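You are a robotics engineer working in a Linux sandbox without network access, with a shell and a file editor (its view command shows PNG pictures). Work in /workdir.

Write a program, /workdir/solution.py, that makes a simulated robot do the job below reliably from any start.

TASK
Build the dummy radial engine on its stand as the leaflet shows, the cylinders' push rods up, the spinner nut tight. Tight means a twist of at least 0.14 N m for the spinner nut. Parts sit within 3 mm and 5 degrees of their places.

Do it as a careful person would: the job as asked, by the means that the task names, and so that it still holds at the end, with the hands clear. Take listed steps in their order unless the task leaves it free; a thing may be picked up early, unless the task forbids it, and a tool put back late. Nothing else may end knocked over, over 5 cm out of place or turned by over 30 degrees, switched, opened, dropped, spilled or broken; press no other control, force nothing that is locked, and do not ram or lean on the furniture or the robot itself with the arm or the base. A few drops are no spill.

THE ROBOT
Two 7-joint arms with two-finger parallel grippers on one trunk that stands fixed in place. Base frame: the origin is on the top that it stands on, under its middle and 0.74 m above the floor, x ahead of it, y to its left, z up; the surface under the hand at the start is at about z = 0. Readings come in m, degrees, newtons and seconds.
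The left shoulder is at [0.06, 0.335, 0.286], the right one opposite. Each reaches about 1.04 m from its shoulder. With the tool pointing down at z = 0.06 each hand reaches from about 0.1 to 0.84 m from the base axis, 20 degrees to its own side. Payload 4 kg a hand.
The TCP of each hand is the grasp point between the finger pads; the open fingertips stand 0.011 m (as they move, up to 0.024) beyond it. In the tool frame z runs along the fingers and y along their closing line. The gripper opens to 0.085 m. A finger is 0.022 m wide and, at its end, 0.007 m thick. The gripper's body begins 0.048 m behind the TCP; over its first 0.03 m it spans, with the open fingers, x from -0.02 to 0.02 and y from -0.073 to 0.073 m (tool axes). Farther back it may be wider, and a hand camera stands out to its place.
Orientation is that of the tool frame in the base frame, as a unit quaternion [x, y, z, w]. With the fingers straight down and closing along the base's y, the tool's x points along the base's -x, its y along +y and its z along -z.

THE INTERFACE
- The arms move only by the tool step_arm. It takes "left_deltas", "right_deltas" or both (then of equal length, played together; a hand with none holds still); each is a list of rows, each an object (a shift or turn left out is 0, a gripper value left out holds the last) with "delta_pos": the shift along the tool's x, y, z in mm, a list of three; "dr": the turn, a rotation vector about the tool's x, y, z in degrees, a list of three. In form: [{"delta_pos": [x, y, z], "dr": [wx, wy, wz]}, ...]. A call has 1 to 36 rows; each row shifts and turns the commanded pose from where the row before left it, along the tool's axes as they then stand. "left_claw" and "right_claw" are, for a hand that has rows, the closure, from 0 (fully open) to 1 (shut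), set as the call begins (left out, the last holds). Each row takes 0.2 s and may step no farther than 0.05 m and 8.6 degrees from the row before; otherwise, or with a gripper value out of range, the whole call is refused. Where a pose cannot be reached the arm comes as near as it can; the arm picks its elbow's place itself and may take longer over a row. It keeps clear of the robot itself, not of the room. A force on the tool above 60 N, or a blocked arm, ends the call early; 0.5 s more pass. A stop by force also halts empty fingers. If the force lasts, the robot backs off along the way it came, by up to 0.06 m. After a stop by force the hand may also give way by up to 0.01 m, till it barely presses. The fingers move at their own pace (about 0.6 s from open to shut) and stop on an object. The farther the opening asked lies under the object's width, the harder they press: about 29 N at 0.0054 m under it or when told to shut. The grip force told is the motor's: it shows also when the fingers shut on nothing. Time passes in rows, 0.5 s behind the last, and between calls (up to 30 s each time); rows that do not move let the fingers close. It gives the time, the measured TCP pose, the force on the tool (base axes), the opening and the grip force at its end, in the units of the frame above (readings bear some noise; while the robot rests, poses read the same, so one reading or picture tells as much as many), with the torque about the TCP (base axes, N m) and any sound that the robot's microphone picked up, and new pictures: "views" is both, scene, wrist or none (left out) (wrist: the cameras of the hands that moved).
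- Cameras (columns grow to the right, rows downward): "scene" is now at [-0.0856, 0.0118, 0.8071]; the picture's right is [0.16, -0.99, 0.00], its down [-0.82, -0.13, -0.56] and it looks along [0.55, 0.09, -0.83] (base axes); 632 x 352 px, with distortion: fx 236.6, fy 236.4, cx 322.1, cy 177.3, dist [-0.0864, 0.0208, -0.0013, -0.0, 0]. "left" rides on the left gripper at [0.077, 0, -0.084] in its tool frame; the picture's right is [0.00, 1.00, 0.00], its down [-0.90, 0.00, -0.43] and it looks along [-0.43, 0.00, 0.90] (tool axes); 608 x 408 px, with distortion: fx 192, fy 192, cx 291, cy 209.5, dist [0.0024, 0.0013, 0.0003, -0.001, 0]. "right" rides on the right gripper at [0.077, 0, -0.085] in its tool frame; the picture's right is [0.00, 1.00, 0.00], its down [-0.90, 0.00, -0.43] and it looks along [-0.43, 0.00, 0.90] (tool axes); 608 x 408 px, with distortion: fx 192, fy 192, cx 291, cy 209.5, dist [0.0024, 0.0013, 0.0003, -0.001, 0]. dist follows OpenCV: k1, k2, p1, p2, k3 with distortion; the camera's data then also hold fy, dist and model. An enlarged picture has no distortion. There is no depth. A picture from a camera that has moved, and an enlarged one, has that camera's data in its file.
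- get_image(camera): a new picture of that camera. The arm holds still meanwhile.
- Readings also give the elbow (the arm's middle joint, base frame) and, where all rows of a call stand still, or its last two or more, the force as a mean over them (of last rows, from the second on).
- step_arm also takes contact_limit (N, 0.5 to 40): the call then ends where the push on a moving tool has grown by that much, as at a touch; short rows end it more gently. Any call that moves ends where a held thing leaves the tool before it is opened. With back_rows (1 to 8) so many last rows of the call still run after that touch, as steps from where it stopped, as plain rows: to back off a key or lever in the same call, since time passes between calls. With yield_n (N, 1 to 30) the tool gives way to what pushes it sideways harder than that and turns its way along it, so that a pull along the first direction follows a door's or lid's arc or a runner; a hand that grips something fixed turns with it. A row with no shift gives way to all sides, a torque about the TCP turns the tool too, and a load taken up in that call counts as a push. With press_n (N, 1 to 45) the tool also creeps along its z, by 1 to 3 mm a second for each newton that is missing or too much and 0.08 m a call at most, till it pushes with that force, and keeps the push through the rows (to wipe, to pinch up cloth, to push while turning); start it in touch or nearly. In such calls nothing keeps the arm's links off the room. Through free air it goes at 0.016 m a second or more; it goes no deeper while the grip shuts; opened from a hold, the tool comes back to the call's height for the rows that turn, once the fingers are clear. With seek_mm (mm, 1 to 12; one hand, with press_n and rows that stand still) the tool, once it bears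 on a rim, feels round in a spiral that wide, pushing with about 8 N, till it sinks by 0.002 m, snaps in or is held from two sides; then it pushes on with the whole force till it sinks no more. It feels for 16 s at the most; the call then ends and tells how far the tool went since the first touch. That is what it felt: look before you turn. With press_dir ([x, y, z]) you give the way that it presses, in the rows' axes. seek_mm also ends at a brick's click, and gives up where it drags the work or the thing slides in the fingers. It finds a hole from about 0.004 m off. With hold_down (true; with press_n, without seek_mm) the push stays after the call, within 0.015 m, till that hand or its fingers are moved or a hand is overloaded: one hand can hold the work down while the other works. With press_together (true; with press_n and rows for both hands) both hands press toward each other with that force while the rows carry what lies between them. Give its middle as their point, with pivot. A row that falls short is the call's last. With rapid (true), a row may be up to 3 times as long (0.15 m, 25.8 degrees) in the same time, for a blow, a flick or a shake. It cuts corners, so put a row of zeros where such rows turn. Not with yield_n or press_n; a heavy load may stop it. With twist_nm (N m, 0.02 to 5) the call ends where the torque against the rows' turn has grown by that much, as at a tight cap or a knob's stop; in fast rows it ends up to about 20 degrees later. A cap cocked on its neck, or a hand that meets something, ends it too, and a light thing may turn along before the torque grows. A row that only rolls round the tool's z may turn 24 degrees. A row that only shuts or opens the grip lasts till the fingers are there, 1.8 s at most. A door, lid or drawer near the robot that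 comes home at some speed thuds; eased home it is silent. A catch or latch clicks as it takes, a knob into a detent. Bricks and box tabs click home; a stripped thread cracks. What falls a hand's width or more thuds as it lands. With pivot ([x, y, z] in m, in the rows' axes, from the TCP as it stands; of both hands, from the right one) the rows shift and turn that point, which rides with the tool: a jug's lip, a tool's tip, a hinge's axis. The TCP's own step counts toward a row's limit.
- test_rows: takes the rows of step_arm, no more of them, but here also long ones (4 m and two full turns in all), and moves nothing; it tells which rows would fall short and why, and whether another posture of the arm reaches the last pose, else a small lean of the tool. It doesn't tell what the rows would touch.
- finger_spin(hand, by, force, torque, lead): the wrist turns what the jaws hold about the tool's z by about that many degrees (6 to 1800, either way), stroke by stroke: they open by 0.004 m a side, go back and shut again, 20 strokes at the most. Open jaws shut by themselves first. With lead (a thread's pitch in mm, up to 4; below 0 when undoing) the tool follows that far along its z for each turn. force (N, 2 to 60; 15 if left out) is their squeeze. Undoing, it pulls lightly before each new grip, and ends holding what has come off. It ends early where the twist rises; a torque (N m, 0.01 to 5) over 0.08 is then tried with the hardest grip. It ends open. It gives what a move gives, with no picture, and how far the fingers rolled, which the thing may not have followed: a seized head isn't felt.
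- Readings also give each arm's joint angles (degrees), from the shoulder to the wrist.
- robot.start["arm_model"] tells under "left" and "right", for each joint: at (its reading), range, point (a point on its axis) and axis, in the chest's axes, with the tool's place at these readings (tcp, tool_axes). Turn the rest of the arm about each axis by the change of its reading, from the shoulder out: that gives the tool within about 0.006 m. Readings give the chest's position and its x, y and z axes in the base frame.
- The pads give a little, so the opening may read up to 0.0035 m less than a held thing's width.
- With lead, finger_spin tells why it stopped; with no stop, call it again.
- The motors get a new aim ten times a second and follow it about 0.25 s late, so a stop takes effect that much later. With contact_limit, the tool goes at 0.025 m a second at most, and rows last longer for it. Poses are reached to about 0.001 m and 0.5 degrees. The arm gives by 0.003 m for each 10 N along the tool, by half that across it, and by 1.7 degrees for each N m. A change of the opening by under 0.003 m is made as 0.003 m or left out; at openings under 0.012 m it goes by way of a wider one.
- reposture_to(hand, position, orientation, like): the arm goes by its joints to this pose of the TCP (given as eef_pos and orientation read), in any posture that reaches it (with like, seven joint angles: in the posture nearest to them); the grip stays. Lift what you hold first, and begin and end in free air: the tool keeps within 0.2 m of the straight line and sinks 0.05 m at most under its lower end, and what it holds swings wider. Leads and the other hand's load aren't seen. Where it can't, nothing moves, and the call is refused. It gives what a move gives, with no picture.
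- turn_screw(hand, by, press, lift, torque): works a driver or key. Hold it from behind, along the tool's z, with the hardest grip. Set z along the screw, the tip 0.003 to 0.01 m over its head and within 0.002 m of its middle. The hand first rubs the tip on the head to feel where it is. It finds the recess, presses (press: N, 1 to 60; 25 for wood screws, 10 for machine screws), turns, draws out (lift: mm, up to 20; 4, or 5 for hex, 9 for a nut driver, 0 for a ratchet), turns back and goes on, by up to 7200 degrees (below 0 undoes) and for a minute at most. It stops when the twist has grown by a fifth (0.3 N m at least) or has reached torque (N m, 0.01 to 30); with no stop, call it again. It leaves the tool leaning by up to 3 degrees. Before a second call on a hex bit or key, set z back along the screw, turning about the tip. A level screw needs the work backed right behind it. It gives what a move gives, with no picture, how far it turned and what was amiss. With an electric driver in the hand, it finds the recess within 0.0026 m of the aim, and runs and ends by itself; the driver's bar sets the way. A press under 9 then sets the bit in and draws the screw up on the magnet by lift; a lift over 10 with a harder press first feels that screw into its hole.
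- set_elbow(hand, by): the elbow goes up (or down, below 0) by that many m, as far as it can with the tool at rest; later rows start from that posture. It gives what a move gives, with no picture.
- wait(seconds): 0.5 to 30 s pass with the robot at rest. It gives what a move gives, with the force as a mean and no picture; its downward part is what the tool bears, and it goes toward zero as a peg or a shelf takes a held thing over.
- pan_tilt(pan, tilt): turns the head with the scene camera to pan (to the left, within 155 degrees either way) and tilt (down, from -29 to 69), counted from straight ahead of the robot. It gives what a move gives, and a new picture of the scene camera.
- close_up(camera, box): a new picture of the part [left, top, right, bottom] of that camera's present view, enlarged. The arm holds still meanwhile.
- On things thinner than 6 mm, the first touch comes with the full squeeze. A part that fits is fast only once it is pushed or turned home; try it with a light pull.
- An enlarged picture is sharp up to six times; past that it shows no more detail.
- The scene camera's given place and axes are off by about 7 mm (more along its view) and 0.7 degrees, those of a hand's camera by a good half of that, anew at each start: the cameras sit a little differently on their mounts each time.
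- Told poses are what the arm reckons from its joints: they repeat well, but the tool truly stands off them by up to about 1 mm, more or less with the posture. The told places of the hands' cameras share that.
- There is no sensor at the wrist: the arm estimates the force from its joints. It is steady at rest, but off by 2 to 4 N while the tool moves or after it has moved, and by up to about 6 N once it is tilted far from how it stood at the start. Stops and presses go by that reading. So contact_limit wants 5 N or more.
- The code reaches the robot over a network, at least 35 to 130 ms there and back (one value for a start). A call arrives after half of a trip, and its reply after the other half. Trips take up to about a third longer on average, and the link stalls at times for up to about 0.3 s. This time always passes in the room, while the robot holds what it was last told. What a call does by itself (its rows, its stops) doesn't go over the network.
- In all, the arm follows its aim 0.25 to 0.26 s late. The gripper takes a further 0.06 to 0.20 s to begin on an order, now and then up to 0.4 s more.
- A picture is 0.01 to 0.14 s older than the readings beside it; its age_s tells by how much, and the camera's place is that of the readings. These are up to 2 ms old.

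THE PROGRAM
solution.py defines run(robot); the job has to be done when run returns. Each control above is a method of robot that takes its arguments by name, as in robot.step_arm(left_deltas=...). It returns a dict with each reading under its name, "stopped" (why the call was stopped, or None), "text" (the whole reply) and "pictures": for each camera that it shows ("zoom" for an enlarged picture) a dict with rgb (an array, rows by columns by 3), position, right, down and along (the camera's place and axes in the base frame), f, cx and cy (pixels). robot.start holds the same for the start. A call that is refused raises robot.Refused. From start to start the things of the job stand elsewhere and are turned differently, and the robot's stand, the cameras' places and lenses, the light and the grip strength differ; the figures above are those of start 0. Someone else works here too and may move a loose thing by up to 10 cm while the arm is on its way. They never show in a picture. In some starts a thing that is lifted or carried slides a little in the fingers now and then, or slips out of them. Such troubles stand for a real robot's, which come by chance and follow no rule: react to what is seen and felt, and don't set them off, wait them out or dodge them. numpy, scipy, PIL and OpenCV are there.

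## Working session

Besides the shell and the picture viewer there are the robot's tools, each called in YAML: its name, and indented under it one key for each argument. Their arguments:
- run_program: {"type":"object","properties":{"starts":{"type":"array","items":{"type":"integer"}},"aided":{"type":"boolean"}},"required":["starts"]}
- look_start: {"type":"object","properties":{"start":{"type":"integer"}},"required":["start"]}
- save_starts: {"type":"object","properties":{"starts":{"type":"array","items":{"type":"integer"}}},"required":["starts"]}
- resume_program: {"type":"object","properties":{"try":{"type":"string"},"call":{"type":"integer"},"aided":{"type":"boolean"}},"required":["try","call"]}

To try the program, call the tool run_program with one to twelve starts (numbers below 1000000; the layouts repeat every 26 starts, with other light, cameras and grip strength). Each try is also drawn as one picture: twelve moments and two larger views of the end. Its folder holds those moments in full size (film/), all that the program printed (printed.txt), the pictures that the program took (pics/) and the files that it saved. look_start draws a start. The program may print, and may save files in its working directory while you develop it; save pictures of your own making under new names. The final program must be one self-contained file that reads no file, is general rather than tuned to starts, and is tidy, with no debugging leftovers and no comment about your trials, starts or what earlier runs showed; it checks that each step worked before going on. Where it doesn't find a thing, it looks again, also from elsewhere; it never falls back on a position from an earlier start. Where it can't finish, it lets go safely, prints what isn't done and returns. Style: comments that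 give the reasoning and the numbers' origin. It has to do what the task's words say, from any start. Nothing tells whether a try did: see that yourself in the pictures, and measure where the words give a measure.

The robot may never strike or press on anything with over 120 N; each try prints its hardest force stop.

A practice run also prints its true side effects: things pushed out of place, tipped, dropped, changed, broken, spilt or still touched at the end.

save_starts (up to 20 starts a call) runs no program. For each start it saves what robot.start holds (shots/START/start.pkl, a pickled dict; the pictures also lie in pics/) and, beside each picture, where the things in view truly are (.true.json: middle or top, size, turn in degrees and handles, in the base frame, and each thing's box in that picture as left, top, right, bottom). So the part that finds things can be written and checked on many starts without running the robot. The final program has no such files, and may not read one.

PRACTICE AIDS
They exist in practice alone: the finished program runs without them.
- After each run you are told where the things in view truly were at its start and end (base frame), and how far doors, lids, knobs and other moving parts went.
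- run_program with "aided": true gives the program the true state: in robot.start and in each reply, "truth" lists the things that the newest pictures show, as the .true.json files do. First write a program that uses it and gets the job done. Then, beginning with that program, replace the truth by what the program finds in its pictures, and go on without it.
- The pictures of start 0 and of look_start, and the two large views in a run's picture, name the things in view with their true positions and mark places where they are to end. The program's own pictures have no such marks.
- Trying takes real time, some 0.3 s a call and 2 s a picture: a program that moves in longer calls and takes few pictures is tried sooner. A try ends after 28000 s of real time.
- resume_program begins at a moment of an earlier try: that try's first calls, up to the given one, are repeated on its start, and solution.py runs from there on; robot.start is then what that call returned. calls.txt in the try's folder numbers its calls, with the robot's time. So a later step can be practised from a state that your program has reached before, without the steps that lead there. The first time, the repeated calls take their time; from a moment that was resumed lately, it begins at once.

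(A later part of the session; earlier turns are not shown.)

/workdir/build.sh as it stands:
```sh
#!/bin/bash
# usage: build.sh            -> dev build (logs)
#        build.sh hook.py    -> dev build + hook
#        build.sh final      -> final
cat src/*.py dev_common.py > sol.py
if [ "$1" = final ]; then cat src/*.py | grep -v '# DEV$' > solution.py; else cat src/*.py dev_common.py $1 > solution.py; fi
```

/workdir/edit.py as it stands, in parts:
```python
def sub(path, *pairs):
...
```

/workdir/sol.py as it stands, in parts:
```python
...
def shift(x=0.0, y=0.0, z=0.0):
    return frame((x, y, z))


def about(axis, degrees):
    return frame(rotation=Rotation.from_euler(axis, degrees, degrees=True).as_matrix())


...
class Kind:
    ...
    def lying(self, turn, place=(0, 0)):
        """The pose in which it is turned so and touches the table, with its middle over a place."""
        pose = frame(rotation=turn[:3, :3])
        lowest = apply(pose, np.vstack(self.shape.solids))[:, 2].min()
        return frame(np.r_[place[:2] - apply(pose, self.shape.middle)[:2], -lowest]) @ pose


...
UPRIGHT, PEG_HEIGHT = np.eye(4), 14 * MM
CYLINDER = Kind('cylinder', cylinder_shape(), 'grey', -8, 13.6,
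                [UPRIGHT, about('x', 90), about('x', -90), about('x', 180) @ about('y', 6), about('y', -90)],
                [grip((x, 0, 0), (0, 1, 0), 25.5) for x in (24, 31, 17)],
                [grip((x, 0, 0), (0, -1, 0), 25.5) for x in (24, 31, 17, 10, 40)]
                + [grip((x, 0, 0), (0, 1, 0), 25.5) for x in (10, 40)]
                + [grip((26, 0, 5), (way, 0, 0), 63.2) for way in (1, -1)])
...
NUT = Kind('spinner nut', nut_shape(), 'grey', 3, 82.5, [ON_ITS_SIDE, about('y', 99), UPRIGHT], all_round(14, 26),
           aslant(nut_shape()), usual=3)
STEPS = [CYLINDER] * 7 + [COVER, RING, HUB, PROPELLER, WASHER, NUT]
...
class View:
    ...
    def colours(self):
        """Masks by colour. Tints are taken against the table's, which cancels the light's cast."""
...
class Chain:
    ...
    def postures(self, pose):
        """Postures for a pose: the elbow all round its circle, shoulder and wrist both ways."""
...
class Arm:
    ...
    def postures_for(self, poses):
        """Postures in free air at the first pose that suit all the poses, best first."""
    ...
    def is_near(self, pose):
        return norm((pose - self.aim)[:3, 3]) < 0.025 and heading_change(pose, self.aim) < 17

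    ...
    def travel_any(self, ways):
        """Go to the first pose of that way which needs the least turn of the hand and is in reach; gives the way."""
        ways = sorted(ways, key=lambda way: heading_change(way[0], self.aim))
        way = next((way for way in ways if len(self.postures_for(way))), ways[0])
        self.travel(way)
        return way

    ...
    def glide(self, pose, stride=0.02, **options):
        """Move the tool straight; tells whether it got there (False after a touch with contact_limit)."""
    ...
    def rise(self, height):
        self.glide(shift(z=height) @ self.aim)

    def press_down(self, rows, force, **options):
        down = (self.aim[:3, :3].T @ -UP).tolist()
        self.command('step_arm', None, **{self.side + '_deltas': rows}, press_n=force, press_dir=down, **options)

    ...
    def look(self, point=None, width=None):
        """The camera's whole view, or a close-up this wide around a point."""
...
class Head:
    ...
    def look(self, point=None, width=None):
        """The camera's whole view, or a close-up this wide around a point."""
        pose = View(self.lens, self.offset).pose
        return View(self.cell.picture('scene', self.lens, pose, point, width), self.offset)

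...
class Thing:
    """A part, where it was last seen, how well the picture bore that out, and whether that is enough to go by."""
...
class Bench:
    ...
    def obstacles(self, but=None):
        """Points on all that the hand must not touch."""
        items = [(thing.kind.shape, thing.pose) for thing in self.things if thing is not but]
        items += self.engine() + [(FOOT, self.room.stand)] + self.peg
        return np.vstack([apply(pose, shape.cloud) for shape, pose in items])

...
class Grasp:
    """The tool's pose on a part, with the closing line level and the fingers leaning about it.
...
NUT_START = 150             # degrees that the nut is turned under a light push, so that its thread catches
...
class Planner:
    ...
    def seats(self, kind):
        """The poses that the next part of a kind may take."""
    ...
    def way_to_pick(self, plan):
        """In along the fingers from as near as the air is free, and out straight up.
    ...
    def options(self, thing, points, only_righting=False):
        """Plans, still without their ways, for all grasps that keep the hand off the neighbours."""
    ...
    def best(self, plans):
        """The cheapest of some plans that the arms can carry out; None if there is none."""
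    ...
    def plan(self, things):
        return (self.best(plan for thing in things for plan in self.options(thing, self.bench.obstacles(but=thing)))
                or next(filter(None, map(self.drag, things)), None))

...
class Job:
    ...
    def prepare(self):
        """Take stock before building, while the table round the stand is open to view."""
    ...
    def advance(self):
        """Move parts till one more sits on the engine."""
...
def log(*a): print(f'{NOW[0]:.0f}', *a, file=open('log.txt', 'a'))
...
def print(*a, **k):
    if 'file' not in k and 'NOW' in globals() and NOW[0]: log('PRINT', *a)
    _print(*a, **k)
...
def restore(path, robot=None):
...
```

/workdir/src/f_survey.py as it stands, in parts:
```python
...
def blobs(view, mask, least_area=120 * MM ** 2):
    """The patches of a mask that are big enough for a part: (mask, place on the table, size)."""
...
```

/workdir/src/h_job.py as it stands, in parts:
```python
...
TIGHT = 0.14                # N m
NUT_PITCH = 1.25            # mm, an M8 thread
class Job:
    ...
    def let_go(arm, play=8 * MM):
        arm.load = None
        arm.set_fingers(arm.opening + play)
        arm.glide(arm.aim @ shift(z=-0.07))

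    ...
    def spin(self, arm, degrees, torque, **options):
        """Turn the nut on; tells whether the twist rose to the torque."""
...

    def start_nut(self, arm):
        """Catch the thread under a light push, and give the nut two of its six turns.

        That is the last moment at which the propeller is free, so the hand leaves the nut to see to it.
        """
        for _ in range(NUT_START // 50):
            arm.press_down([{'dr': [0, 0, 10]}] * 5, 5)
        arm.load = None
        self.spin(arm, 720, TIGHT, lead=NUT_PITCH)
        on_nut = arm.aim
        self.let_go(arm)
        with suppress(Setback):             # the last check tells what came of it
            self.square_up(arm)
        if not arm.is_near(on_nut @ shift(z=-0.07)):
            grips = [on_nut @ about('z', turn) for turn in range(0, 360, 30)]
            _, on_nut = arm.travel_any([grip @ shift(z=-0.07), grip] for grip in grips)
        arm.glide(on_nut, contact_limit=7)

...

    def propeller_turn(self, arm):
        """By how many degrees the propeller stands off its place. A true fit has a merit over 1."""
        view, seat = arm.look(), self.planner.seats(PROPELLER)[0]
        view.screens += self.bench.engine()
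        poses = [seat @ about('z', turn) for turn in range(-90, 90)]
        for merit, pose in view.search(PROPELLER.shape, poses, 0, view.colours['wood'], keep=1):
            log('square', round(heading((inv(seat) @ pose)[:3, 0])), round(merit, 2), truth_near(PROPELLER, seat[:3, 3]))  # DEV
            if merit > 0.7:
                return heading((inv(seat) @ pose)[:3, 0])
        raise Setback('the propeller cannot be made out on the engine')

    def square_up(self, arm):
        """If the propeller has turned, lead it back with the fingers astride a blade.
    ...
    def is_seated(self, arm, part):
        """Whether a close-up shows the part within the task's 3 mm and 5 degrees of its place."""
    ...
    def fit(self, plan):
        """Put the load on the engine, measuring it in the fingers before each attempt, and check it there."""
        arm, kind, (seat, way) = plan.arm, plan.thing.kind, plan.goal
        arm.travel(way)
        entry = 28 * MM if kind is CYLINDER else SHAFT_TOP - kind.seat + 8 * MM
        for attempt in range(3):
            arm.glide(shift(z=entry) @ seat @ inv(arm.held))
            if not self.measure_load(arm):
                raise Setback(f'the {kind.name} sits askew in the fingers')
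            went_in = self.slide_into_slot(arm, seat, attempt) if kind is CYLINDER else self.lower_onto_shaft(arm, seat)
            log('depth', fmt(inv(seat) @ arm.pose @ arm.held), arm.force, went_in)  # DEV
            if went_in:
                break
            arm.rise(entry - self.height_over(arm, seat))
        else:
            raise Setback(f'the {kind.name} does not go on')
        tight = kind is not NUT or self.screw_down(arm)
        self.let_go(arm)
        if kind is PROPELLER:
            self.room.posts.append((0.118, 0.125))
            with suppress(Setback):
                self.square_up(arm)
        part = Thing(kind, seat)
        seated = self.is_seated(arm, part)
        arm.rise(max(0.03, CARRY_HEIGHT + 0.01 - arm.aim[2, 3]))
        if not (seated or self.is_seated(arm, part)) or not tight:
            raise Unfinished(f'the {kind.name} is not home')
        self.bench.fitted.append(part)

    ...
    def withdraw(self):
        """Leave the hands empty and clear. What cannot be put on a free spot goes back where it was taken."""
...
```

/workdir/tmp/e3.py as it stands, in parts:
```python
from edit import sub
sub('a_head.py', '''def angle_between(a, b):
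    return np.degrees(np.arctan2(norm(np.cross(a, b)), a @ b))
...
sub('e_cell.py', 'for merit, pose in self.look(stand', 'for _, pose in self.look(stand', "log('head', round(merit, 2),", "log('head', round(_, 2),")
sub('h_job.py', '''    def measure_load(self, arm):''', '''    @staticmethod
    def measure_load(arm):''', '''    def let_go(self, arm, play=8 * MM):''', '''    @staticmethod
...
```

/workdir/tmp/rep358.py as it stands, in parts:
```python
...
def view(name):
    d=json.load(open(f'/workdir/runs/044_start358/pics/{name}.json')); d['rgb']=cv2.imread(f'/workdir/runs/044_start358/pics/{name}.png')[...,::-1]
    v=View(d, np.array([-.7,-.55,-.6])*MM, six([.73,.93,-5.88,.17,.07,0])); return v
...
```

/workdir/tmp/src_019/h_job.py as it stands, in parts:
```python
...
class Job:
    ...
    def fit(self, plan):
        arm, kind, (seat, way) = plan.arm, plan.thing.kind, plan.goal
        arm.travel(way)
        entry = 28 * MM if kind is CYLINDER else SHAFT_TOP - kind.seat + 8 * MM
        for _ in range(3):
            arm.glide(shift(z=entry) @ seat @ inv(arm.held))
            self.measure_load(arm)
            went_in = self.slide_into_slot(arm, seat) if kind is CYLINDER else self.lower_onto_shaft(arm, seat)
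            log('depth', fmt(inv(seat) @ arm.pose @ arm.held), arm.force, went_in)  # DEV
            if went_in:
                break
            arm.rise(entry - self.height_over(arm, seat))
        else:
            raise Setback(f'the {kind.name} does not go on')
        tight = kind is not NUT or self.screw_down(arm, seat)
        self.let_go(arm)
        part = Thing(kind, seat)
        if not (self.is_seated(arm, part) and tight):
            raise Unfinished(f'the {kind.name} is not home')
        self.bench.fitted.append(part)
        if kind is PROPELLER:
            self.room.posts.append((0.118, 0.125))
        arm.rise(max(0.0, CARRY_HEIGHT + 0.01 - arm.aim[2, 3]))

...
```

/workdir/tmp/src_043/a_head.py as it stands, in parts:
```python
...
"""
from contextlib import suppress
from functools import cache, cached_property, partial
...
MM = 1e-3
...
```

```bash
cd /workdir && cat src/f_survey.py | sed -n 75,274p
```

```text
# ---------------------------------------------------------------- finding the parts

class Thing:
    """A part, where it was last seen, how well the picture bore that out, and whether that is enough to go by."""

    def __init__(self, kind, pose, merit=0.0, sure=True):
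        self.kind, self.pose, self.merit, self.sure = kind, pose, merit, sure

    @property
    def middle(self):
        return apply(self.pose, self.kind.shape.middle)

    @property
    def upright(self):
        return self.pose[2, 2] > 0.95


def blobs(view, mask, least_area=120 * MM ** 2):
    """The patches of a mask that are big enough for a part: (mask, place on the table, size)."""
    closed = cv2.morphologyEx(mask.astype(np.uint8), cv2.MORPH_CLOSE, np.ones((3, 3), np.uint8))
    count, labels, stats, centres = cv2.connectedComponentsWithStats(closed)
    places, found = view.on_level(centres, 0.012), []
    thickness = cv2.distanceTransform(closed, cv2.DIST_L2, 3)
    for k in range(1, count):
        scale = view.scale(places[k])
        if (stats[k, cv2.CC_STAT_AREA] > max(least_area * scale ** 2, 8)
                and thickness[labels == k].max() > 2.5 * MM * scale):
            found.append((labels == k, places[k], stats[k, 2:4].max() / scale))
    return found


def match(view, kind, rest, blob, place, reach):
    """The best fit of a part that rests so near a place: (how well it explains the blob, thing).

    A thing's merit adds up its edges' response, its silhouette's contrast and the share of edges
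    that agree. True parts reach 1.6 to 2.5, other things about 1.4.
    """
    shape, on_peg = kind.shape, kind is WASHER and rest[2, 3] > 0.01
    mask = view.colours['blue'] if on_peg else ~view.colours['table']
    is_round = kind not in (CYLINDER, PROPELLER) and abs(rest[2, 2]) > 0.95
    turns = [0] if is_round else range(0, 180, 3) if kind is PROPELLER else range(0, 360, 5)
    poses = [frame(place * [1, 1, 0]) @ about('z', turn) @ rest for turn in turns]
    fits = [(0, None)]
    for _, pose in view.search(shape, poses, reach, mask):
        pose, share = view.refine(shape, pose, (2, 2, 0, 0, 0, 0 if is_round else 5))
        body = view.silhouette(shape, pose) > 0
        explained = (body & blob).sum() / max(1, (mask & blob).sum())
        if explained > 0.2 and view.colours[kind.colour][body].sum() > 0.3 * view.standing_out(shape, pose).sum():
            fits += [(merit + share + min(explained, 0.9) - 0.2 * on_peg, Thing(kind, pose, merit + share))
                     for merit, _ in view.search(shape, [pose], 0, mask)]
    return max(fits, key=lambda fit: fit[0])


def identify(view, blob, kinds, hint=None):
    """The part and the pose that best explain a blob; None if nothing fits. hint: a thing seen there before."""
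    fits = [(0, None)]
    if hint and view.silhouette(hint.kind.shape, hint.pose)[blob].any():
        score, thing = match(view, hint.kind, frame(hint.middle * [-1, -1, 0]) @ hint.pose, blob, hint.middle, 0.01)
        # Where two looks agree, a poor view will do: from low down the flat faces mirror the table.
        if thing and hint.sure and norm(thing.middle - hint.middle) < 6 * MM:
            score, thing.merit = score + 0.35, thing.merit + 0.2
        fits.append((score, thing))
    for usual in True, False:
        for kind in kinds:
            colour = view.colours[kind.colour] & blob
            patches = blobs(view, colour, 80 * MM ** 2)
            if not patches or colour.sum() < 0.25 * blob.sum() * (kind is not WASHER):
                continue
            v, u = np.nonzero(colour)
            place, size = view.on_level([u.mean(), v.mean()], 0.012), max(patch[2] for patch in patches)
            reach = np.clip(abs(size / 2 - kind.shape.radius) + 6 * MM, 8 * MM + kind.shape.radius / 5, 0.05)
            for rest in kind.rests[:kind.usual] if usual else kind.rests[kind.usual:]:
                score, thing = match(view, kind, rest, blob, place, reach)
                # A part lies in an unusual way only after a fall, so that has to fit clearly better.
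                fits.append((score - 0.15 * (not usual), thing))
        if max(fit[0] for fit in fits) > 2.9:
            break
    RIVALS[:] = [(f[1].kind.name[:3], float(round(f[0], 2))) for f in sorted(fits, key=lambda item: -item[0])[:3] if f[1]]  # DEV
    thing = max(fits, key=lambda fit: fit[0])[1]
    return thing if thing and thing.merit > 1.5 else None


def grown(mask, pixels):
    return cv2.dilate(mask.astype(np.uint8), np.ones((2 * int(pixels) + 3,) * 2, np.uint8)) > 0


class Bench:
    """What lies on the table and what sits on the engine."""

    def __init__(self, cell):
        self.cell, self.room = cell, cell.room
        self.things, self.fitted = [], []
        self.peg = []               # the (shape, pose) of the washer's holder, once it has been seen
        self.strangers = []         # the (place, outline) of blobs that no part explains

    @property
    def due(self):
        return STEPS[len(self.fitted)]

    def loose(self, kind):
        return [thing for thing in self.things if thing.kind is kind and thing.sure]

    def complete(self):
        """Whether all parts that are still to be fitted have been found."""
        rest = STEPS[len(self.fitted):]
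        return all(len(self.loose(kind)) >= rest.count(kind) for kind in rest)

    def engine(self):
        return [(STAND, self.room.stand)] + [(part.kind.shape, part.pose) for part in self.fitted]

    def engine_shape(self):
        local = inv(self.room.stand)
        return Shape([apply(local @ pose, solid) for shape, pose in self.engine() for solid in shape.solids],
                     spacing=2.5 * MM)

    def obstacles(self, but=None):
        """Points on all that the hand must not touch."""
        items = [(thing.kind.shape, thing.pose) for thing in self.things if thing is not but]
        items += self.engine() + [(FOOT, self.room.stand)] + self.peg
        return np.vstack([apply(pose, shape.cloud) for shape, pose in items])

    def open_table(self, view):
        """The mask of the table's top as far as nothing but loose parts can hide it."""
        pixels = np.stack(np.meshgrid(*map(np.arange, view.size)), -1)
        green = view.colours['table'] & (self.room.inside_table(view.on_level(pixels, 0)) > -0.03)
        green, top = cv2.morphologyEx(green.astype(np.uint8), cv2.MORPH_OPEN, np.ones((5, 5), np.uint8)), view.blank()
        if green.any():
            cv2.fillConvexPoly(top, cv2.convexHull(cv2.findNonZero(green)), 1)
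        hidden = grown(top == 0, 1) | self.cell.robot_in(view)
        for shape, pose in self.engine() + [(FOOT, self.room.stand), (LEAFLET, self.room.leaflet)]:
            hidden |= grown(view.silhouette(shape, pose), (8 if shape is LEAFLET else 3) * MM * view.scale(pose[:3, 3]))
        return ~hidden

    def unexplained(self, view, open_table):
        """Blobs on the table that no known thing accounts for."""
        known = view.blank() > 0
        for shape, pose in self.peg:
            known |= grown(view.silhouette(shape, pose), 2) & ~view.colours['blue']
        for thing in self.things:
            known |= grown(view.silhouette(thing.kind.shape, thing.pose), 4 * MM * view.scale(thing.middle))
        return [blob for blob in blobs(view, open_table & ~view.colours['table'] & ~known) if blob[2] < 0.3]

    def survey(self, camera, around, radius, again=None):
        """Bring the things near a point up to date: forget those that are gone, identify what is new.

        again: a known thing that is to be made out anew.
        """
        whole = camera.look()
        open_table = self.open_table(whole)
        for thing in [thing for thing in self.things if norm(thing.middle - around) < radius]:
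            body = whole.standing_out(thing.kind.shape, thing.pose) > 0
            bare = (body & open_table & whole.colours['table']).sum() > 0.45 * body.sum()
            # Only a hand's camera is exact enough to miss a thing, and not by a sliver of it at the picture's edge.
            if thing is again or bare and whole.tool is not None and whole.shows(thing.middle):
                self.things.remove(thing)
                if thing is not again: log('gone', thing.kind.name, thing.middle.round(3))  # DEV
        queue = sorted((blob[1:] for blob in self.unexplained(whole, open_table) if norm(blob[1] - around) < radius),
                       key=lambda blob: norm(blob[0] - around))
        log_survey(self, whole, open_table, queue)  # DEV
        while queue:
            place, size = queue.pop(0)
            view = camera.look(place, max(0.16, 2 * size, 0.6 * norm(place - whole.eye)))
            self.read(view, place, around, radius, again)
            queue = [blob for blob in queue if not view.frames(*blob)]

    def read(self, view, target, around, radius, hint):
        """Identify the new blobs in a close-up; one of parts that touch falls apart in a second round."""
        open_table, tried = self.open_table(view), []
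        view.screens.append((PLATE, self.room.stand))
        while fresh := [blob for blob in self.unexplained(view, open_table) if norm(blob[1] - around) < radius
                        and (view.frames(*blob[1:]) or norm(blob[1] - target) < 0.03)
                        and all(norm(blob[1] - place) > 5 * MM for place in tried)]:
            blob, place, _ = min(fresh, key=lambda blob: norm(blob[1] - target))
            tried.append(place)
            thing = identify(view, blob, dict.fromkeys(STEPS[len(self.fitted):]), hint)
            log_found(view, blob, thing, hint)  # DEV
            self.strangers = [old for old in self.strangers if norm(old[0] - place) > 0.03]
            if thing is None:
                self.strangers.append((place, view.on_level(np.argwhere(blob)[::10, ::-1], 0.012)))
                continue
            # Only a hand's camera is exact. A part may pass for another with a merit up to 1.9, or 2.2 if half hidden.
            aimed_at = hint is not None and norm(thing.middle - hint.middle) < 0.03
            half_hidden = (grown(blob, 0) & ~open_table).any()
            thing.sure = view.tool is not None and (thing.merit > (2.2 if half_hidden else 1.9) or aimed_at)
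            same = [old for old in self.things if norm(old.middle - thing.middle) < 0.024]
            if thing.sure or not any(old.sure for old in same):
                self.things = [old for old in self.things if old not in same] + [thing]
            if thing.sure and thing.kind is WASHER and thing.pose[2, 3] > 0.01:
                self.peg = [(PEG, frame(thing.pose[:3, 3] * [1, 1, 0]))]

    def refine_leaflet(self, view):
        """A calibrated hand camera places the leaflet better than the head does."""
        mask = np.where(self.cell.robot_in(view), 0.5, ~view.colours['table'])
        for mm, degrees in (12, 2), (4, 0.7):
            poses = [self.room.leaflet @ shift(x * mm * MM, y * mm * MM) @ about('z', turn * degrees)
                     for x, y, turn in product(range(-2, 3), repeat=3)]
            for merit, pose in view.search(LEAFLET, poses, 0, mask, keep=1):
                log('leaflet', round(merit, 2), fmt(inv(self.room.leaflet) @ pose))  # DEV
                if merit > 1:
                    self.room.leaflet = pose
```

```bash
cd /workdir && ./build.sh && cat > t_far.py <<'E'
from sol import *
import builtins; print = builtins.print
import sol
sol.log = lambda *a: None
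job = restore('runs/046_start363/s231.pkl')
P = job.planner; P.failed = []
job.bench.things = [t for t in job.bench.things if t.kind is not CYLINDER]
for name, rest, yaw, xy in [('side', CYLINDER.rests[1], -116, (.962,.133)), ('side2', CYLINDER.rests[2], -116, (.962,.133)), ('ud', CYLINDER.rests[3], -119, (.96,.136)), ('up', CYLINDER.rests[0], -119, (.96,.136))]:
    t = Thing(CYLINDER, CYLINDER.lying(about('z', yaw) @ rest, np.array(xy)), 2.2)
    pts = job.bench.obstacles()
    opts = sorted(P.options(t, pts), key=lambda p: p.cost)
    print(name, len(opts))
    for p in opts:
        if p.arm.side == 'left' and p.grasp.span > .05:
            tool = t.pose @ p.grasp.tool
            print('  ', np.round(p.grasp.leans), round(p.cost), tool[:3, 2].round(2), len(p.arm.chain.postures(tool)), len(p.arm.postures_for([tool @ shift(z=-.08), tool])), P.way_to_pick(p) is not None)
    b = P.best(opts); print('best', b and (b.arm.side, b.grasp.span, b.grasp.leans))
arm = job.cell.arms[0]; print(arm.chain.points, arm.chain.tool)
E
python t_far.py
```

```text
side 42
   [ 60. -30.] 155 [ 0.78 -0.38 -0.5 ] 120 0 True
   [-30.  60.] 159 [ 0.45 -0.22 -0.87] 0 0 False
   [ 45. -45.] 162 [ 0.64 -0.31 -0.71] 120 30 True
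   [-45.  45.] 166 [ 0.64 -0.31 -0.71] 120 19 True
   [ 30. -60.] 185 [ 0.45 -0.22 -0.87] 0 0 False
   [0. 0.] 215 [-0. -0. -1.] 0 0 False
   [0. 0.] 219 [ 0.  0. -1.] 0 0 False
   [15. 15.] 230 [ 0.23 -0.11 -0.97] 0 0 False
   [15. 15.] 234 [-0.23  0.11 -0.97] 0 0 False
   [-15. -15.] 238 [-0.23  0.11 -0.97] 0 0 False
   [-15. -15.] 241 [ 0.23 -0.11 -0.97] 0 0 False
   [30. 30.] 245 [ 0.45 -0.22 -0.87] 0 0 False
   [30. 30.] 249 [-0.45  0.22 -0.87] 0 0 False
   [45. 45.] 260 [ 0.64 -0.31 -0.71] 120 30 True
   [-30. -30.] 261 [-0.45  0.22 -0.87] 0 0 False
   [45. 45.] 264 [-0.64  0.31 -0.71] 0 0 False
   [-30. -30.] 264 [ 0.45 -0.22 -0.87] 0 0 False
   [60. 60.] 275 [ 0.78 -0.38 -0.5 ] 120 0 True
   [60. 60.] 279 [-0.78  0.38 -0.5 ] 0 0 False
   [-45. -45.] 284 [-0.64  0.31 -0.71] 0 0 False
   [-45. -45.] 286 [ 0.64 -0.31 -0.71] 120 19 True
best ('left', 0.0632, [np.float64(59.99999999999999), np.float64(-29.999999999999996)])
side2 42
   [-30.  60.] 156 [-0.45  0.22 -0.87] 0 0 False
   [ 60. -30.] 159 [-0.78  0.38 -0.5 ] 0 0 False
   [-45.  45.] 164 [-0.64  0.31 -0.71] 0 0 False
   [ 45. -45.] 166 [-0.64  0.31 -0.71] 0 0 False
   [ 30. -60.] 189 [-0.45  0.22 -0.87] 0 0 False
   [0. 0.] 215 [-0. -0. -1.] 0 0 False
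   [0. 0.] 219 [ 0.  0. -1.] 0 0 False
   [15. 15.] 230 [ 0.23 -0.11 -0.97] 0 0 False
   [15. 15.] 234 [-0.23  0.11 -0.97] 0 0 False
   [-15. -15.] 238 [-0.23  0.11 -0.97] 0 0 False
   [-15. -15.] 241 [ 0.23 -0.11 -0.97] 0 0 False
   [30. 30.] 245 [ 0.45 -0.22 -0.87] 0 0 False
   [30. 30.] 249 [-0.45  0.22 -0.87] 0 0 False
   [45. 45.] 260 [ 0.64 -0.31 -0.71] 120 30 True
   [-30. -30.] 261 [-0.45  0.22 -0.87] 0 0 False
   [45. 45.] 264 [-0.64  0.31 -0.71] 0 0 False
   [-30. -30.] 264 [ 0.45 -0.22 -0.87] 0 0 False
   [60. 60.] 275 [ 0.78 -0.38 -0.5 ] 120 0 True
   [60. 60.] 279 [-0.78  0.38 -0.5 ] 0 0 False
   [-45. -45.] 284 [-0.64  0.31 -0.71] 0 0 False
   [-45. -45.] 286 [ 0.64 -0.31 -0.71] 120 19 True
best ('left', 0.0632, [np.float64(45.00000000000001), np.float64(45.00000000000001)])
ud 262
   [ 60. -30.] 155 [ 0.76 -0.42 -0.5 ] 120 0 True
   [-30.  60.] 156 [-0.44  0.24 -0.87] 0 0 False
   [ 60. -30.] 158 [-0.76  0.42 -0.5 ] 0 0 False
   [-30.  60.] 159 [ 0.44 -0.24 -0.87] 0 0 False
   [ 45. -45.] 162 [ 0.62 -0.34 -0.71] 120 30 True
   [-45.  45.] 164 [-0.62  0.34 -0.71] 0 0 False
   [ 45. -45.] 166 [-0.62  0.34 -0.71] 0 0 False
   [-45.  45.] 166 [ 0.62 -0.34 -0.71] 120 20 True
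   [ 30. -60.] 185 [ 0.44 -0.24 -0.87] 0 0 False
   [ 30. -60.] 188 [-0.44  0.24 -0.87] 0 0 False
   [0. 0.] 215 [-0. -0. -1.] 0 0 False
   [-0. -0.] 219 [ 0.  0. -1.] 0 0 False
   [15. 15.] 230 [ 0.23 -0.13 -0.97] 0 0 False
   [15. 15.] 233 [-0.23  0.13 -0.97] 0 0 False
   [-15. -15.] 238 [-0.23  0.13 -0.97] 0 0 False
   [-15. -15.] 241 [ 0.23 -0.13 -0.97] 0 0 False
   [30. 30.] 245 [ 0.44 -0.24 -0.87] 0 0 False
   [30. 30.] 248 [-0.44  0.24 -0.87] 0 0 False
   [45. 45.] 260 [ 0.62 -0.34 -0.71] 120 30 True
   [-30. -30.] 261 [-0.44  0.24 -0.87] 0 0 False
   [45. 45.] 263 [-0.62  0.34 -0.71] 0 0 False
   [-30. -30.] 264 [ 0.44 -0.24 -0.87] 0 0 False
   [60. 60.] 275 [ 0.76 -0.42 -0.5 ] 120 0 True
   [60. 60.] 278 [-0.76  0.42 -0.5 ] 0 0 False
   [-45. -45.] 284 [-0.62  0.34 -0.71] 0 0 False
   [-45. -45.] 286 [ 0.62 -0.34 -0.71] 120 20 True
best ('left', 0.0632, [np.float64(59.99999999999999), np.float64(-29.999999999999996)])
up 204
   [0.] 95 [-0. -0. -1.] 0 0 False
   [0.] 99 [ 0.  0. -1.] 0 0 False
   [15.] 110 [ 0.23 -0.13 -0.97] 0 0 False
   [15.] 113 [-0.23  0.13 -0.97] 0 0 False
   [-15.] 118 [-0.23  0.13 -0.97] 0 0 False
   [-15.] 121 [ 0.23 -0.13 -0.97] 0 0 False
   [30.] 125 [ 0.44 -0.24 -0.87] 0 0 False
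   [30.] 128 [-0.44  0.24 -0.87] 0 0 False
   [45.] 140 [ 0.62 -0.34 -0.71] 120 30 True
   [-30.] 141 [-0.44  0.24 -0.87] 0 0 False
   [45.] 143 [-0.62  0.34 -0.71] 0 0 False
   [-30.] 144 [ 0.44 -0.24 -0.87] 0 0 False
   [60.] 155 [ 0.76 -0.42 -0.5 ] 120 0 True
   [60.] 158 [-0.76  0.42 -0.5 ] 0 0 False
   [-45.] 164 [-0.62  0.34 -0.71] 0 0 False
   [-45.] 166 [ 0.62 -0.34 -0.71] 120 20 True
best ('left', 0.0632, [np.float64(45.00000000000001)])
[[0.0599     0.3299     0.1575    ]
 [0.05989528 0.33530832 0.2858    ]
 [0.05994715 0.34164338 0.4962247 ]
 [0.05991476 0.33528013 0.70656516]
 [0.05994185 0.3289422  0.91503309]
 [0.05987614 0.32876333 1.02098527]
 [0.05991558 0.32856768 1.18848554]] [[-1.         -0.00007658 -0.00001564  0.05991273]
 [ 0.00007658 -1.          0.00004872  0.32858937]
 [-0.00001564  0.00004872  1.          1.33048561]
 [ 0.          0.          0.          1.        ]]
```

```bash
cd /workdir && python - <<'E'
import cv2, numpy as np
ims=[cv2.imread(f'runs/046_start363/v{n:03d}_survey.jpg') for n in (63,65,70,77)]
cv2.imwrite('tmp/m.png', np.vstack([np.hstack(ims[:2]),np.hstack(ims[2:])]))
E
```

```text
(no output)
```

View /workdir/tmp/m.png

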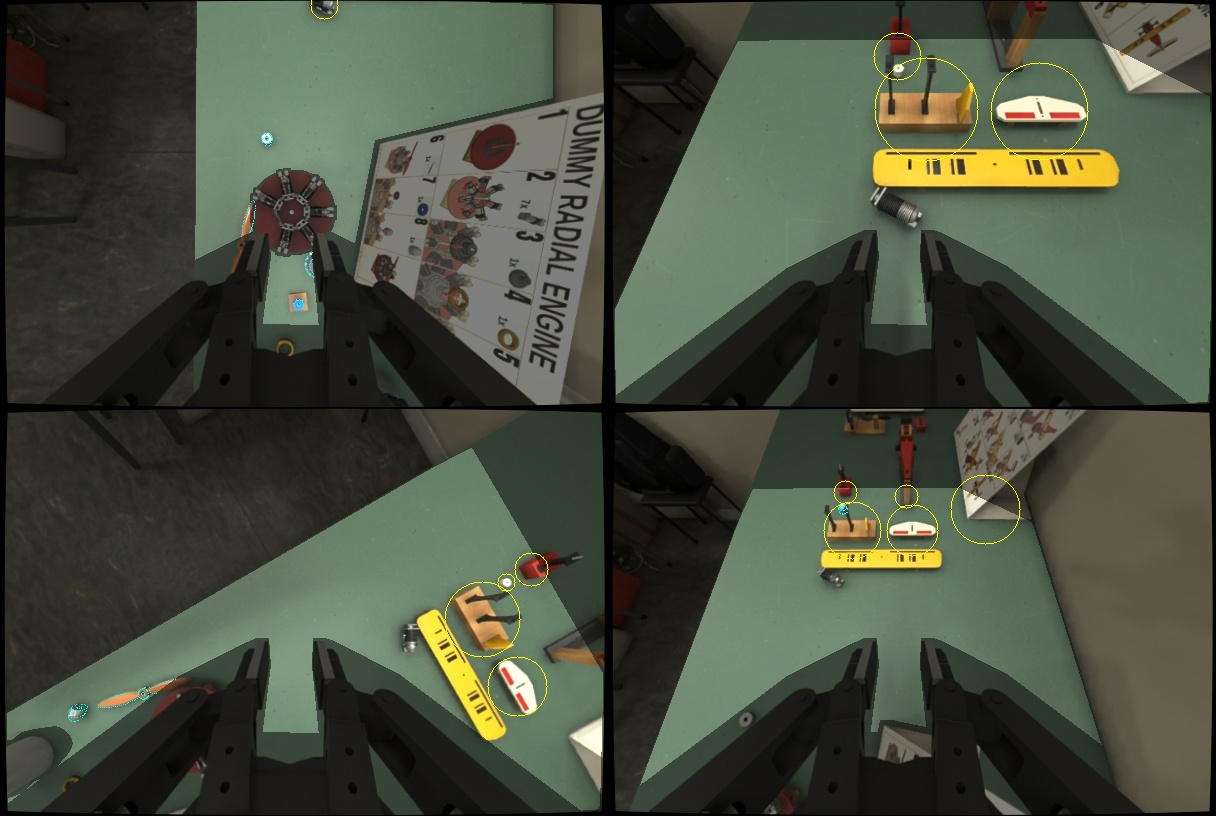

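```bash
cd /workdir && sed -n 1,135p src/c_view.py; cat edit.py
```

```text
# ---------------------------------------------------------------- pictures

TABLE_TINT = np.array([-0.29, -0.22])       # the green top's log(R/G), log(B/G) in white light


def matrix_of(picture):
    return np.array([[picture['f'], 0, picture['cx']], [0, picture['f'], picture['cy']], [0, 0, 1]])


class View:
    """One picture, free of distortion, with its camera's pose (x right, y down, z along)."""

    def __init__(self, picture, offset=np.zeros(3), correction=np.eye(4)):
        self.rgb, self.f = np.ascontiguousarray(picture['rgb']), picture['f']
        self.centre = np.array([picture['cx'], picture['cy']])
        if picture.get('dist') is not None:
            self.rgb = cv2.undistort(self.rgb, matrix_of(picture), np.asarray(picture['dist'], float))
        axes = np.column_stack([picture['right'], picture['down'], picture['along']])
        self.told = frame(picture['position'], Rotation.from_matrix(axes).as_matrix())
        self.pose = frame(offset) @ self.told @ correction
        self.size = np.array(self.rgb.shape[1::-1])
        self.screens = []           # (shape, pose) of things that may stand in front of others
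        self.tool = None            # the pose of the hand that carries the camera

    @property
    def eye(self):
        return self.pose[:3, 3]

    def project(self, points):
        local = apply(inv(self.pose), points)
        return local[..., :2] / np.maximum(local[..., 2:], 0.01) * self.f + self.centre

    def on_level(self, pixels, height):
        """Where the pixels' rays meet a level plane."""
        flat = (np.asarray(pixels, float) - self.centre) / self.f
        rays = np.concatenate([flat, np.ones_like(flat[..., :1])], -1) @ self.pose[:3, :3].T
        return self.eye + rays * (height - self.eye[2]) / np.minimum(rays[..., 2:], -1e-3)

    def scale(self, point):
        """Pixels per m at a point."""
        return self.f / max(apply(inv(self.pose), point)[2], 0.01)

    def shows(self, points, margin=0):
        pixels = self.project(points)
        return ((pixels >= margin) & (pixels <= self.size - 1 - margin)).all(-1)

    def frames(self, place, size):
        """Whether a thing of this size is wholly in the picture."""
        return self.shows(place, (size / 2 + 5 * MM) * self.scale(place))

    def sample(self, image, points):
        """An image's values where points appear; 0 outside the picture."""
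        u, v = np.moveaxis(np.clip(self.project(points).round(), 0, self.size - 1).astype(int), -1, 0)
        return image[v, u] * self.shows(points)

    def blank(self):
        return np.zeros(self.rgb.shape[:2], np.uint8)

    def hulls(self, clouds):
        """The mask of the convex hulls of some sets of points, cut off 10 mm in front of the camera."""
        mask = self.blank()
        for points in clouds:
            depth = apply(inv(self.pose), points)[:, 2] - 0.01
            front, rear = depth > 0, depth <= 0
            share = depth[front, None, None] / (depth[front, None, None] - depth[rear, None])
            cuts = points[front, None] + share * (points[rear] - points[front, None])
            if front.any():
                pixels = self.project(np.vstack([points[front], cuts.reshape(-1, 3)]))
                cv2.fillConvexPoly(mask, cv2.convexHull(np.clip(pixels, -30000, 30000).round().astype(np.int32)), 1)
        return mask

    def silhouette(self, shape, pose):
        return self.hulls(apply(pose, solid) for solid in shape.solids)

    def standing_out(self, shape, pose):
        """Where a shape differs from the table. Polished faces that throw the line of sight downward mirror it."""
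        if not shape.polished:
            return self.silhouette(shape, pose)
        hull, sight = shape.hulls[0], apply(pose, shape.middle) - self.eye
        normals = hull.equations[:, :3] @ pose[:3, :3].T
        rise = (sight[2] - 2 * (normals @ sight) * normals[:, 2]) / norm(sight)
        bright = (normals @ sight < 0) & (rise > -0.2)         # what is flatter passes over the table's edge
        return self.hulls([apply(pose, hull.points[hull.simplices[bright].ravel()])] if bright.any() else [])

    def balls(self, centres, radii):
        """The mask of spheres, each drawn as the hull of points on it."""
        ball = lathe((0, -1), (0.7, -0.7), (1, 0), (0.7, 0.7), (0, 1), sides=12) / MM
        return self.hulls(centre + radius * ball for centre, radius in zip(centres, radii)
                          if apply(inv(self.pose), centre)[2] > radius + 0.01)

    # ---- colours

    @cached_property
    def colours(self):
        """Masks by colour. Tints are taken against the table's, which cancels the light's cast."""
        logs = np.log(cv2.GaussianBlur(self.rgb.astype(np.float32), (0, 0), 1.2) + 4)
        tint = logs[..., ::2] - logs[..., 1:2]
        # A cast trades red for blue; whatever it is, the green top has less of the two together than all else.
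        table, table_tint = (tint.sum(2) < -0.25) & (np.ptp(tint, axis=2) < 0.5), TABLE_TINT
        for spread in (0.12, 0.08, 0.15):
            if table.mean() > 0.03:
                table_tint = np.median(tint[table], axis=0)
            table = norm(tint - table_tint, axis=2) < spread
        red, blue = np.moveaxis(tint - table_tint + TABLE_TINT, 2, 0)
        if table.any():                     # shadows keep 0.35 of the table's light, fins less
            light = logs[..., 1] - np.median(logs[..., 1][table])
            table &= (light > np.log(0.35)) & (light < np.log(2))
        return {'table': table,
                'grey': ~table & (np.abs(red) < 0.3) & (blue > -0.4) & (blue < 0.3),
                'gold': (blue < -0.75) & (blue < -0.55 - 0.75 * red),
                'wood': (red > 0.2) & (blue < -0.2) & (blue < 0.05 - 0.55 * red) & (blue > -0.55 - 0.75 * red),
                'blue': (blue > 0.35) & (red < -0.3),
                'red': (red > 0.5) & (blue > -0.35)}

    # ---- edges

    @cached_property
    def soft(self):
        """Smoothed, with the darks lifted so that edges in shadow count as well."""
        return cv2.GaussianBlur(np.sqrt(self.rgb.astype(np.float32) * 255), (0, 0), 1.0)

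    def expected_edges(self, shape, pose):
        """A shape's visible edge points, their pixels and the edges' normals in the picture."""
        points, tangents = shape.edges_seen(apply(inv(pose), self.eye))
        for screen, where in self.screens:
            free = ~screen.hides(apply(inv(where), self.eye), apply(inv(where) @ pose, points))
            points, tangents = points[free], tangents[free]
        pixels = self.project(apply(pose, points))
        along = self.project(apply(pose, points + 0.1 * MM * tangents)) - pixels
        return points, pixels, along[:, ::-1] * [-1, 1] / (norm(along, axis=1)[:, None] + 1e-12)

    def nearest_edges(self, pixels, normals, reach):
        """How far along each normal the likeliest edge lies (pixels; nan where there is none)."""
        steps = np.arange(-reach - 1, reach + 1.01, 0.5)
def sub(path, *pairs):
    s=open('/workdir/src/'+path).read()
    for a,b in zip(pairs[::2],pairs[1::2]):
        if isinstance(a,tuple):
            assert s.count(a[0])==1,(path,a[0],s.count(a[0]))
            i=s.index(a[0]); j=s.index(a[1],i) if a[1] else len(s); s=s[:i]+b+s[j:]
        else:
            assert s.count(a)==1,(path,a,s.count(a))
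            s=s.replace(a,b)
    open('/workdir/src/'+path,'w').write(s)
```

```bash
cd /workdir && cat > e1.py <<'E'
from edit import sub
sub('a_head.py', "from contextlib import suppress", "from contextlib import contextmanager, suppress")
sub('f_survey.py',
"""        return [blob for blob in blobs(view, open_table & ~view.colours['table'] & ~known) if blob[2] < 0.3]
""",
"""        found = blobs(view, open_table & ~view.colours['table'] & ~known)
        # Only the propeller is longer than 0.1 m, but a grey part (500 mm2 or more) may have rolled against such a thing.
        big = [mask for mask, _, size in found if size > 0.1 and view.colours['wood'][mask].mean() < 0.3]
        found += [blob for mask in big for blob in blobs(view, mask & view.colours['grey'], 400 * MM ** 2)]
        return [blob for blob in found if blob[2] < 0.3]
""")
sub('h_job.py', ('    def start_nut(self, arm):', '    def propeller_turn(self, arm):'),
'''    def start_nut(self, arm, seat):
        """Catch the thread under a light push, and give the nut two of its six turns."""
        for _ in range(NUT_START // 50):
            arm.press_down([{'dr': [0, 0, 10]}] * 5, 5)
        arm.load = None
        self.spin(arm, 720, TIGHT, lead=NUT_PITCH)
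        # It now stands 5 mm over its seat. If it has slid up in the fingers, they would come to turn the washer too.
        too_low = (seat @ shift(z=5 * MM) @ arm.plan.grasp.tool - arm.aim)[2, 3]
        log('too low', round(too_low / MM, 2))  # DEV
        arm.rise(max(too_low, 0))

    def tighten(self, arm):
        """Run the nut down, tighten it, and prove that it bears the twist.

        A weak grip slides round it at about 0.2 N m, so only the tightening asks for that much.
        """
        for _ in range(6):
            if self.spin(arm, 1080, TIGHT, lead=NUT_PITCH):
                self.spin(arm, 45, TIGHT + 0.08)
                if self.spin(arm, 30, TIGHT + 0.02) and abs(self.cell.reading['fingers rolled']) < 15:
                    return True
        return False

    @contextmanager
    def off_the_nut(self, arm):
        """Take the hand off the nut for a while. What fails meanwhile shows in the last check."""
        on_nut = arm.aim
        self.let_go(arm)
        with suppress(Setback):
            yield
        if not arm.is_near(on_nut @ shift(z=-0.07)):
            grips = [on_nut @ about('z', turn) for turn in range(0, 360, 30)]
            _, on_nut = arm.travel_any([grip @ shift(z=-0.07), grip] for grip in grips)
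        arm.glide(on_nut, contact_limit=7)

    def screw_down(self, arm, seat):
        """Set the propeller square while it is still free; should it turn under the nut, loosen that and repeat."""
        self.start_nut(arm, seat)
        for attempt in range(3):
            if attempt:
                self.spin(arm, -360, 4 * TIGHT, lead=-NUT_PITCH)
            with self.off_the_nut(arm):
                self.square_up(arm)
            tight = self.tighten(arm)
            with self.off_the_nut(arm):
                if abs(self.propeller_turn(arm)) < 4:
                    break
        return tight

''', "self.screw_down(arm)", "self.screw_down(arm, seat)")
E
python e1.py; ls runs/046_start383/s*.pkl | tail -3
cat > tmp/h383.py <<'E'

from types import SimpleNamespace
def run(robot):
    job = restore('/workdir/runs/046_start383/s%s.pkl' % SN, robot)
    arm = job.builder; arm.aim = arm.pose; arm.load = None
    seat = job.planner.seats(NUT)[0]
    arm.plan = SimpleNamespace(grasp=Grasp(Thing(NUT, NUT.lying(UPRIGHT)), NUT.grips[0], 0, False))
    log('height', ((arm.aim - seat @ arm.plan.grasp.tool)[:3, 3] / MM).round(2), arm.opening)
    arm.look(seat[:3, 3], 0.1)
    if MODE == 'loosen':
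        job.start_nut = lambda *a: None
        n = [0]; sq = job.square_up
        def square(arm):
            n[0] += 1
            if n[0] > 1: sq(arm)
        job.square_up = square
    else:
        def start(arm, seat):
            too_low = (seat @ shift(z=5 * MM) @ arm.plan.grasp.tool - arm.aim)[2, 3]
            log('too low', round(too_low / MM, 2)); arm.rise(max(too_low, 0))
        job.start_nut = start
    log('tight', job.screw_down(arm, seat))
    log('height', ((arm.aim - seat @ arm.plan.grasp.tool)[:3, 3] / MM).round(2), arm.opening)
    job.let_go(arm); job.is_seated(arm, Thing(NUT, seat)); arm.rise(0.03); job.propeller_turn(arm)
    job.withdraw()
E
```

```text
runs/046_start383/s388.pkl
runs/046_start383/s403.pkl
runs/046_start383/s425.pkl
```

```bash
cd /workdir && (echo; echo "SN=425; MODE='loosen'"; cat tmp/h383.py) > tmp/h.py && ./build.sh tmp/h.py
```

```text
(no output)
```

resume_program:
  try: "046_start383"
  call: 454
  aided: true

```text
start 383: the program crashed; ended at 768 s after 5 calls; force stops 0; side effects: none; picture: runs/047_start383/film.png
truly, at the start (base frame, m): finned cylinder middle [0.355, -0.283, 0.015], turned -17.0 degrees; finned cylinder middle [0.154, -0.265, 0.015], turned -141.0 degrees; finned cylinder middle [0.071, -0.101, 0.015], turned -156.0 degrees; finned cylinder middle [0.24, -0.083, 0.015], turned 162.0 degrees; finned cylinder middle [0.243, -0.162, 0.015], turned 111.0 degrees; finned cylinder middle [0.259, -0.382, 0.015], turned 94.0 degrees; finned cylinder middle [0.15, -0.183, 0.015], turned 106.0 degrees; crankcase cover middle [0.843, -0.33, 0.015], turned -172.0 degrees; ignition ring middle [0.794, -0.096, 0.005], turned -177.0 degrees; drive hub middle [0.744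, -0.363, 0.006], turned 96.0 degrees; wooden propeller middle [0.467, -0.356, 0.006], turned -179.0 degrees; propeller washer middle [0.644, -0.396, 0.016], turned -35.0 degrees; spinner nut middle [0.672, -0.128, 0.013], turned 22.0 degrees; leaflet middle [0.445, 0.084, 0.133], turned 9.0 degrees
truly, at the end (base frame, m): finned cylinder middle [0.507, -0.22, 0.059], turned -13.0 degrees; finned cylinder middle [0.424, -0.26, 0.059], turned -116.0 degrees; finned cylinder middle [0.393, -0.221, 0.059], turned -167.0 degrees; finned cylinder middle [0.404, -0.171, 0.059], turned 142.0 degrees; finned cylinder middle [0.45, -0.149, 0.059], turned 90.0 degrees; finned cylinder middle [0.496, -0.171, 0.059], turned 39.0 degrees; finned cylinder middle [0.246, -0.151, 0.015], turned -10.0 degrees; crankcase cover middle [0.45, -0.207, 0.083], turned -170.0 degrees; ignition ring middle [0.45, -0.207, 0.087], turned -176.0 degrees; drive hub middle [0.45, -0.208, 0.104], turned 97.0 degrees; wooden propeller middle [0.45, -0.208, 0.116], turned -179.0 degrees; propeller washer middle [0.45, -0.207, 0.124], turned -30.0 degrees; spinner nut middle [0.658, -0.141, 0.012], turned -159.0 degrees; leaflet middle [0.445, 0.084, 0.133], turned 9.0 degrees; washer peg middle [0.644, -0.396, 0.011], turned -35.0 degrees
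Traceback (most recent call last):
  File "solution.py", line 2262, in run
    log('tight', job.screw_down(arm, seat))
                 ~~~~~~~~~~~~~~^^^^^^^^^^^
  File "solution.py", line 1940, in screw_down
    tight = self.tighten(arm)
  File "solution.py", line 1914, in tighten
    if self.spin(arm, 1080, TIGHT, lead=NUT_PITCH):
       ~~~~~~~~~^^^^^^^^^^^^^^^^^^^^^^^^^^^^^^^^^^
  File "solution.py", line 1894, in spin
    raise Unfinished(f'the nut cannot be turned: {stop}')
<run_path>.Unfinished: the nut cannot be turned: the jaws are shut, and hold nothing
```

```bash
cd /workdir && cat > tmp/hlow.py <<'E'

STEPS[:] = STEPS[7:] + STEPS[:7]
def screw_down(self, arm, seat):
    self.start_nut(arm, seat)
    for n, low in enumerate((2.2, 0, 3.2, 0, 4.2, 0)):
        if n:
            self.spin(arm, -360, 4 * TIGHT, lead=-NUT_PITCH)
        with self.off_the_nut(arm):
            self.square_up(arm)
        h = (arm.aim - seat @ arm.plan.grasp.tool)[2, 3]
        want = (1.25 if n else 5.2) * MM - low * MM
        log('LOW', low, 'was', round(h / MM, 2))
        arm.rise(want - h)
        log('tight', self.tighten(arm), 'height', ((arm.aim - seat @ arm.plan.grasp.tool)[:3, 3] / MM).round(2))
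        with self.off_the_nut(arm):
            self.propeller_turn(arm)
    return True
Job.screw_down = screw_down
def build(self):
    self.prepare()
    for _ in range(6): self.advance()
Job.build = build
E
./build.sh tmp/hlow.py
```

```text
(no output)
```

run_program:
  starts: [383,384]
  aided: true

```text
start 383: the program ran to its end; ended at 1202 s after 338 calls; force stops 0; side effects: none; picture: runs/048_start383/film.png
truly, at the start (base frame, m): finned cylinder middle [0.355, -0.283, 0.015], turned -17.0 degrees; finned cylinder middle [0.154, -0.265, 0.015], turned -141.0 degrees; finned cylinder middle [0.071, -0.101, 0.015], turned -156.0 degrees; finned cylinder middle [0.24, -0.083, 0.015], turned 162.0 degrees; finned cylinder middle [0.243, -0.162, 0.015], turned 111.0 degrees; finned cylinder middle [0.259, -0.382, 0.015], turned 94.0 degrees; finned cylinder middle [0.15, -0.183, 0.015], turned 106.0 degrees; crankcase cover middle [0.843, -0.33, 0.015], turned -172.0 degrees; ignition ring middle [0.794, -0.096, 0.005], turned -177.0 degrees; drive hub middle [0.744, -0.363, 0.006], turned 96.0 degrees; wooden propeller middle [0.467, -0.356, 0.006], turned -179.0 degrees; propeller washer middle [0.644, -0.396, 0.016], turned -35.0 degrees; spinner nut middle [0.672, -0.128, 0.013], turned 22.0 degrees; leaflet middle [0.445, 0.084, 0.133], turned 9.0 degrees
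truly, at the end (base frame, m): finned cylinder middle [0.355, -0.283, 0.015], turned -17.0 degrees; finned cylinder middle [0.154, -0.265, 0.015], turned -141.0 degrees; finned cylinder middle [0.071, -0.101, 0.015], turned -156.0 degrees; finned cylinder middle [0.24, -0.083, 0.015], turned 162.0 degrees; finned cylinder middle [0.243, -0.162, 0.015], turned 111.0 degrees; finned cylinder middle [0.259, -0.382, 0.015], turned 94.0 degrees; finned cylinder middle [0.15, -0.183, 0.015], turned 106.0 degrees; crankcase cover middle [0.45, -0.207, 0.083], turned -172.0 degrees; ignition ring middle [0.45, -0.207, 0.087], turned -177.0 degrees; drive hub middle [0.45, -0.207, 0.104], turned 98.0 degrees; wooden propeller middle [0.45, -0.207, 0.116], turned -180.0 degrees; propeller washer middle [0.45, -0.207, 0.124], turned -112.0 degrees; spinner nut middle [0.45, -0.207, 0.143], turned 83.0 degrees
Setback: the spinner nut slipped out.
Setback: the spinner nut slipped out.
The engine is built and its nut is tight.

start 384: the program ran to its end; ended at 1075 s after 288 calls; force stops 0; side effects: none; picture: runs/048_start384/film.png
truly, at the start (base frame, m): finned cylinder middle [0.21, -0.041, 0.015], turned 153.0 degrees; finned cylinder middle [-0.027, -0.197, 0.015], turned -94.0 degrees; finned cylinder middle [0.255, -0.174, 0.015], turned 91.0 degrees; finned cylinder middle [0.103, -0.166, 0.015], turned -178.0 degrees; finned cylinder middle [0.255, -0.318, 0.015], turned 158.0 degrees; finned cylinder middle [0.367, -0.297, 0.015], turned -30.0 degrees; finned cylinder middle [0.179, -0.247, 0.015], turned 112.0 degrees; crankcase cover middle [0.584, -0.101, 0.015], turned -8.0 degrees; ignition ring middle [0.785, -0.233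, 0.005], turned -127.0 degrees; drive hub middle [0.586, -0.176, 0.006], turned 65.0 degrees; wooden propeller middle [0.438, -0.365, 0.006], turned 0.0 degrees; propeller washer middle [0.677, -0.261, 0.016], turned -25.0 degrees; spinner nut middle [0.713, -0.085, 0.013], turned -46.0 degrees; leaflet middle [0.499, 0.109, 0.133], turned -14.0 degrees; washer peg middle [0.677, -0.261, 0.011], turned -25.0 degrees
truly, at the end (base frame, m): finned cylinder middle [0.21, -0.041, 0.015], turned 153.0 degrees; finned cylinder middle [-0.027, -0.197, 0.015], turned -94.0 degrees; finned cylinder middle [0.255, -0.174, 0.015], turned 91.0 degrees; finned cylinder middle [0.103, -0.166, 0.015], turned -178.0 degrees; finned cylinder middle [0.255, -0.318, 0.015], turned 158.0 degrees; finned cylinder middle [0.367, -0.297, 0.015], turned -30.0 degrees; finned cylinder middle [0.179, -0.247, 0.015], turned 112.0 degrees; crankcase cover middle [0.4, -0.157, 0.083], turned -8.0 degrees; ignition ring middle [0.4, -0.157, 0.087], turned -128.0 degrees; drive hub middle [0.4, -0.157, 0.104], turned 65.0 degrees; wooden propeller middle [0.4, -0.157, 0.116], turned 0.0 degrees; propeller washer middle [0.4, -0.157, 0.124], turned -21.0 degrees; spinner nut middle [0.4, -0.157, 0.143], turned -101.0 degrees
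The engine is built and its nut is tight.
```

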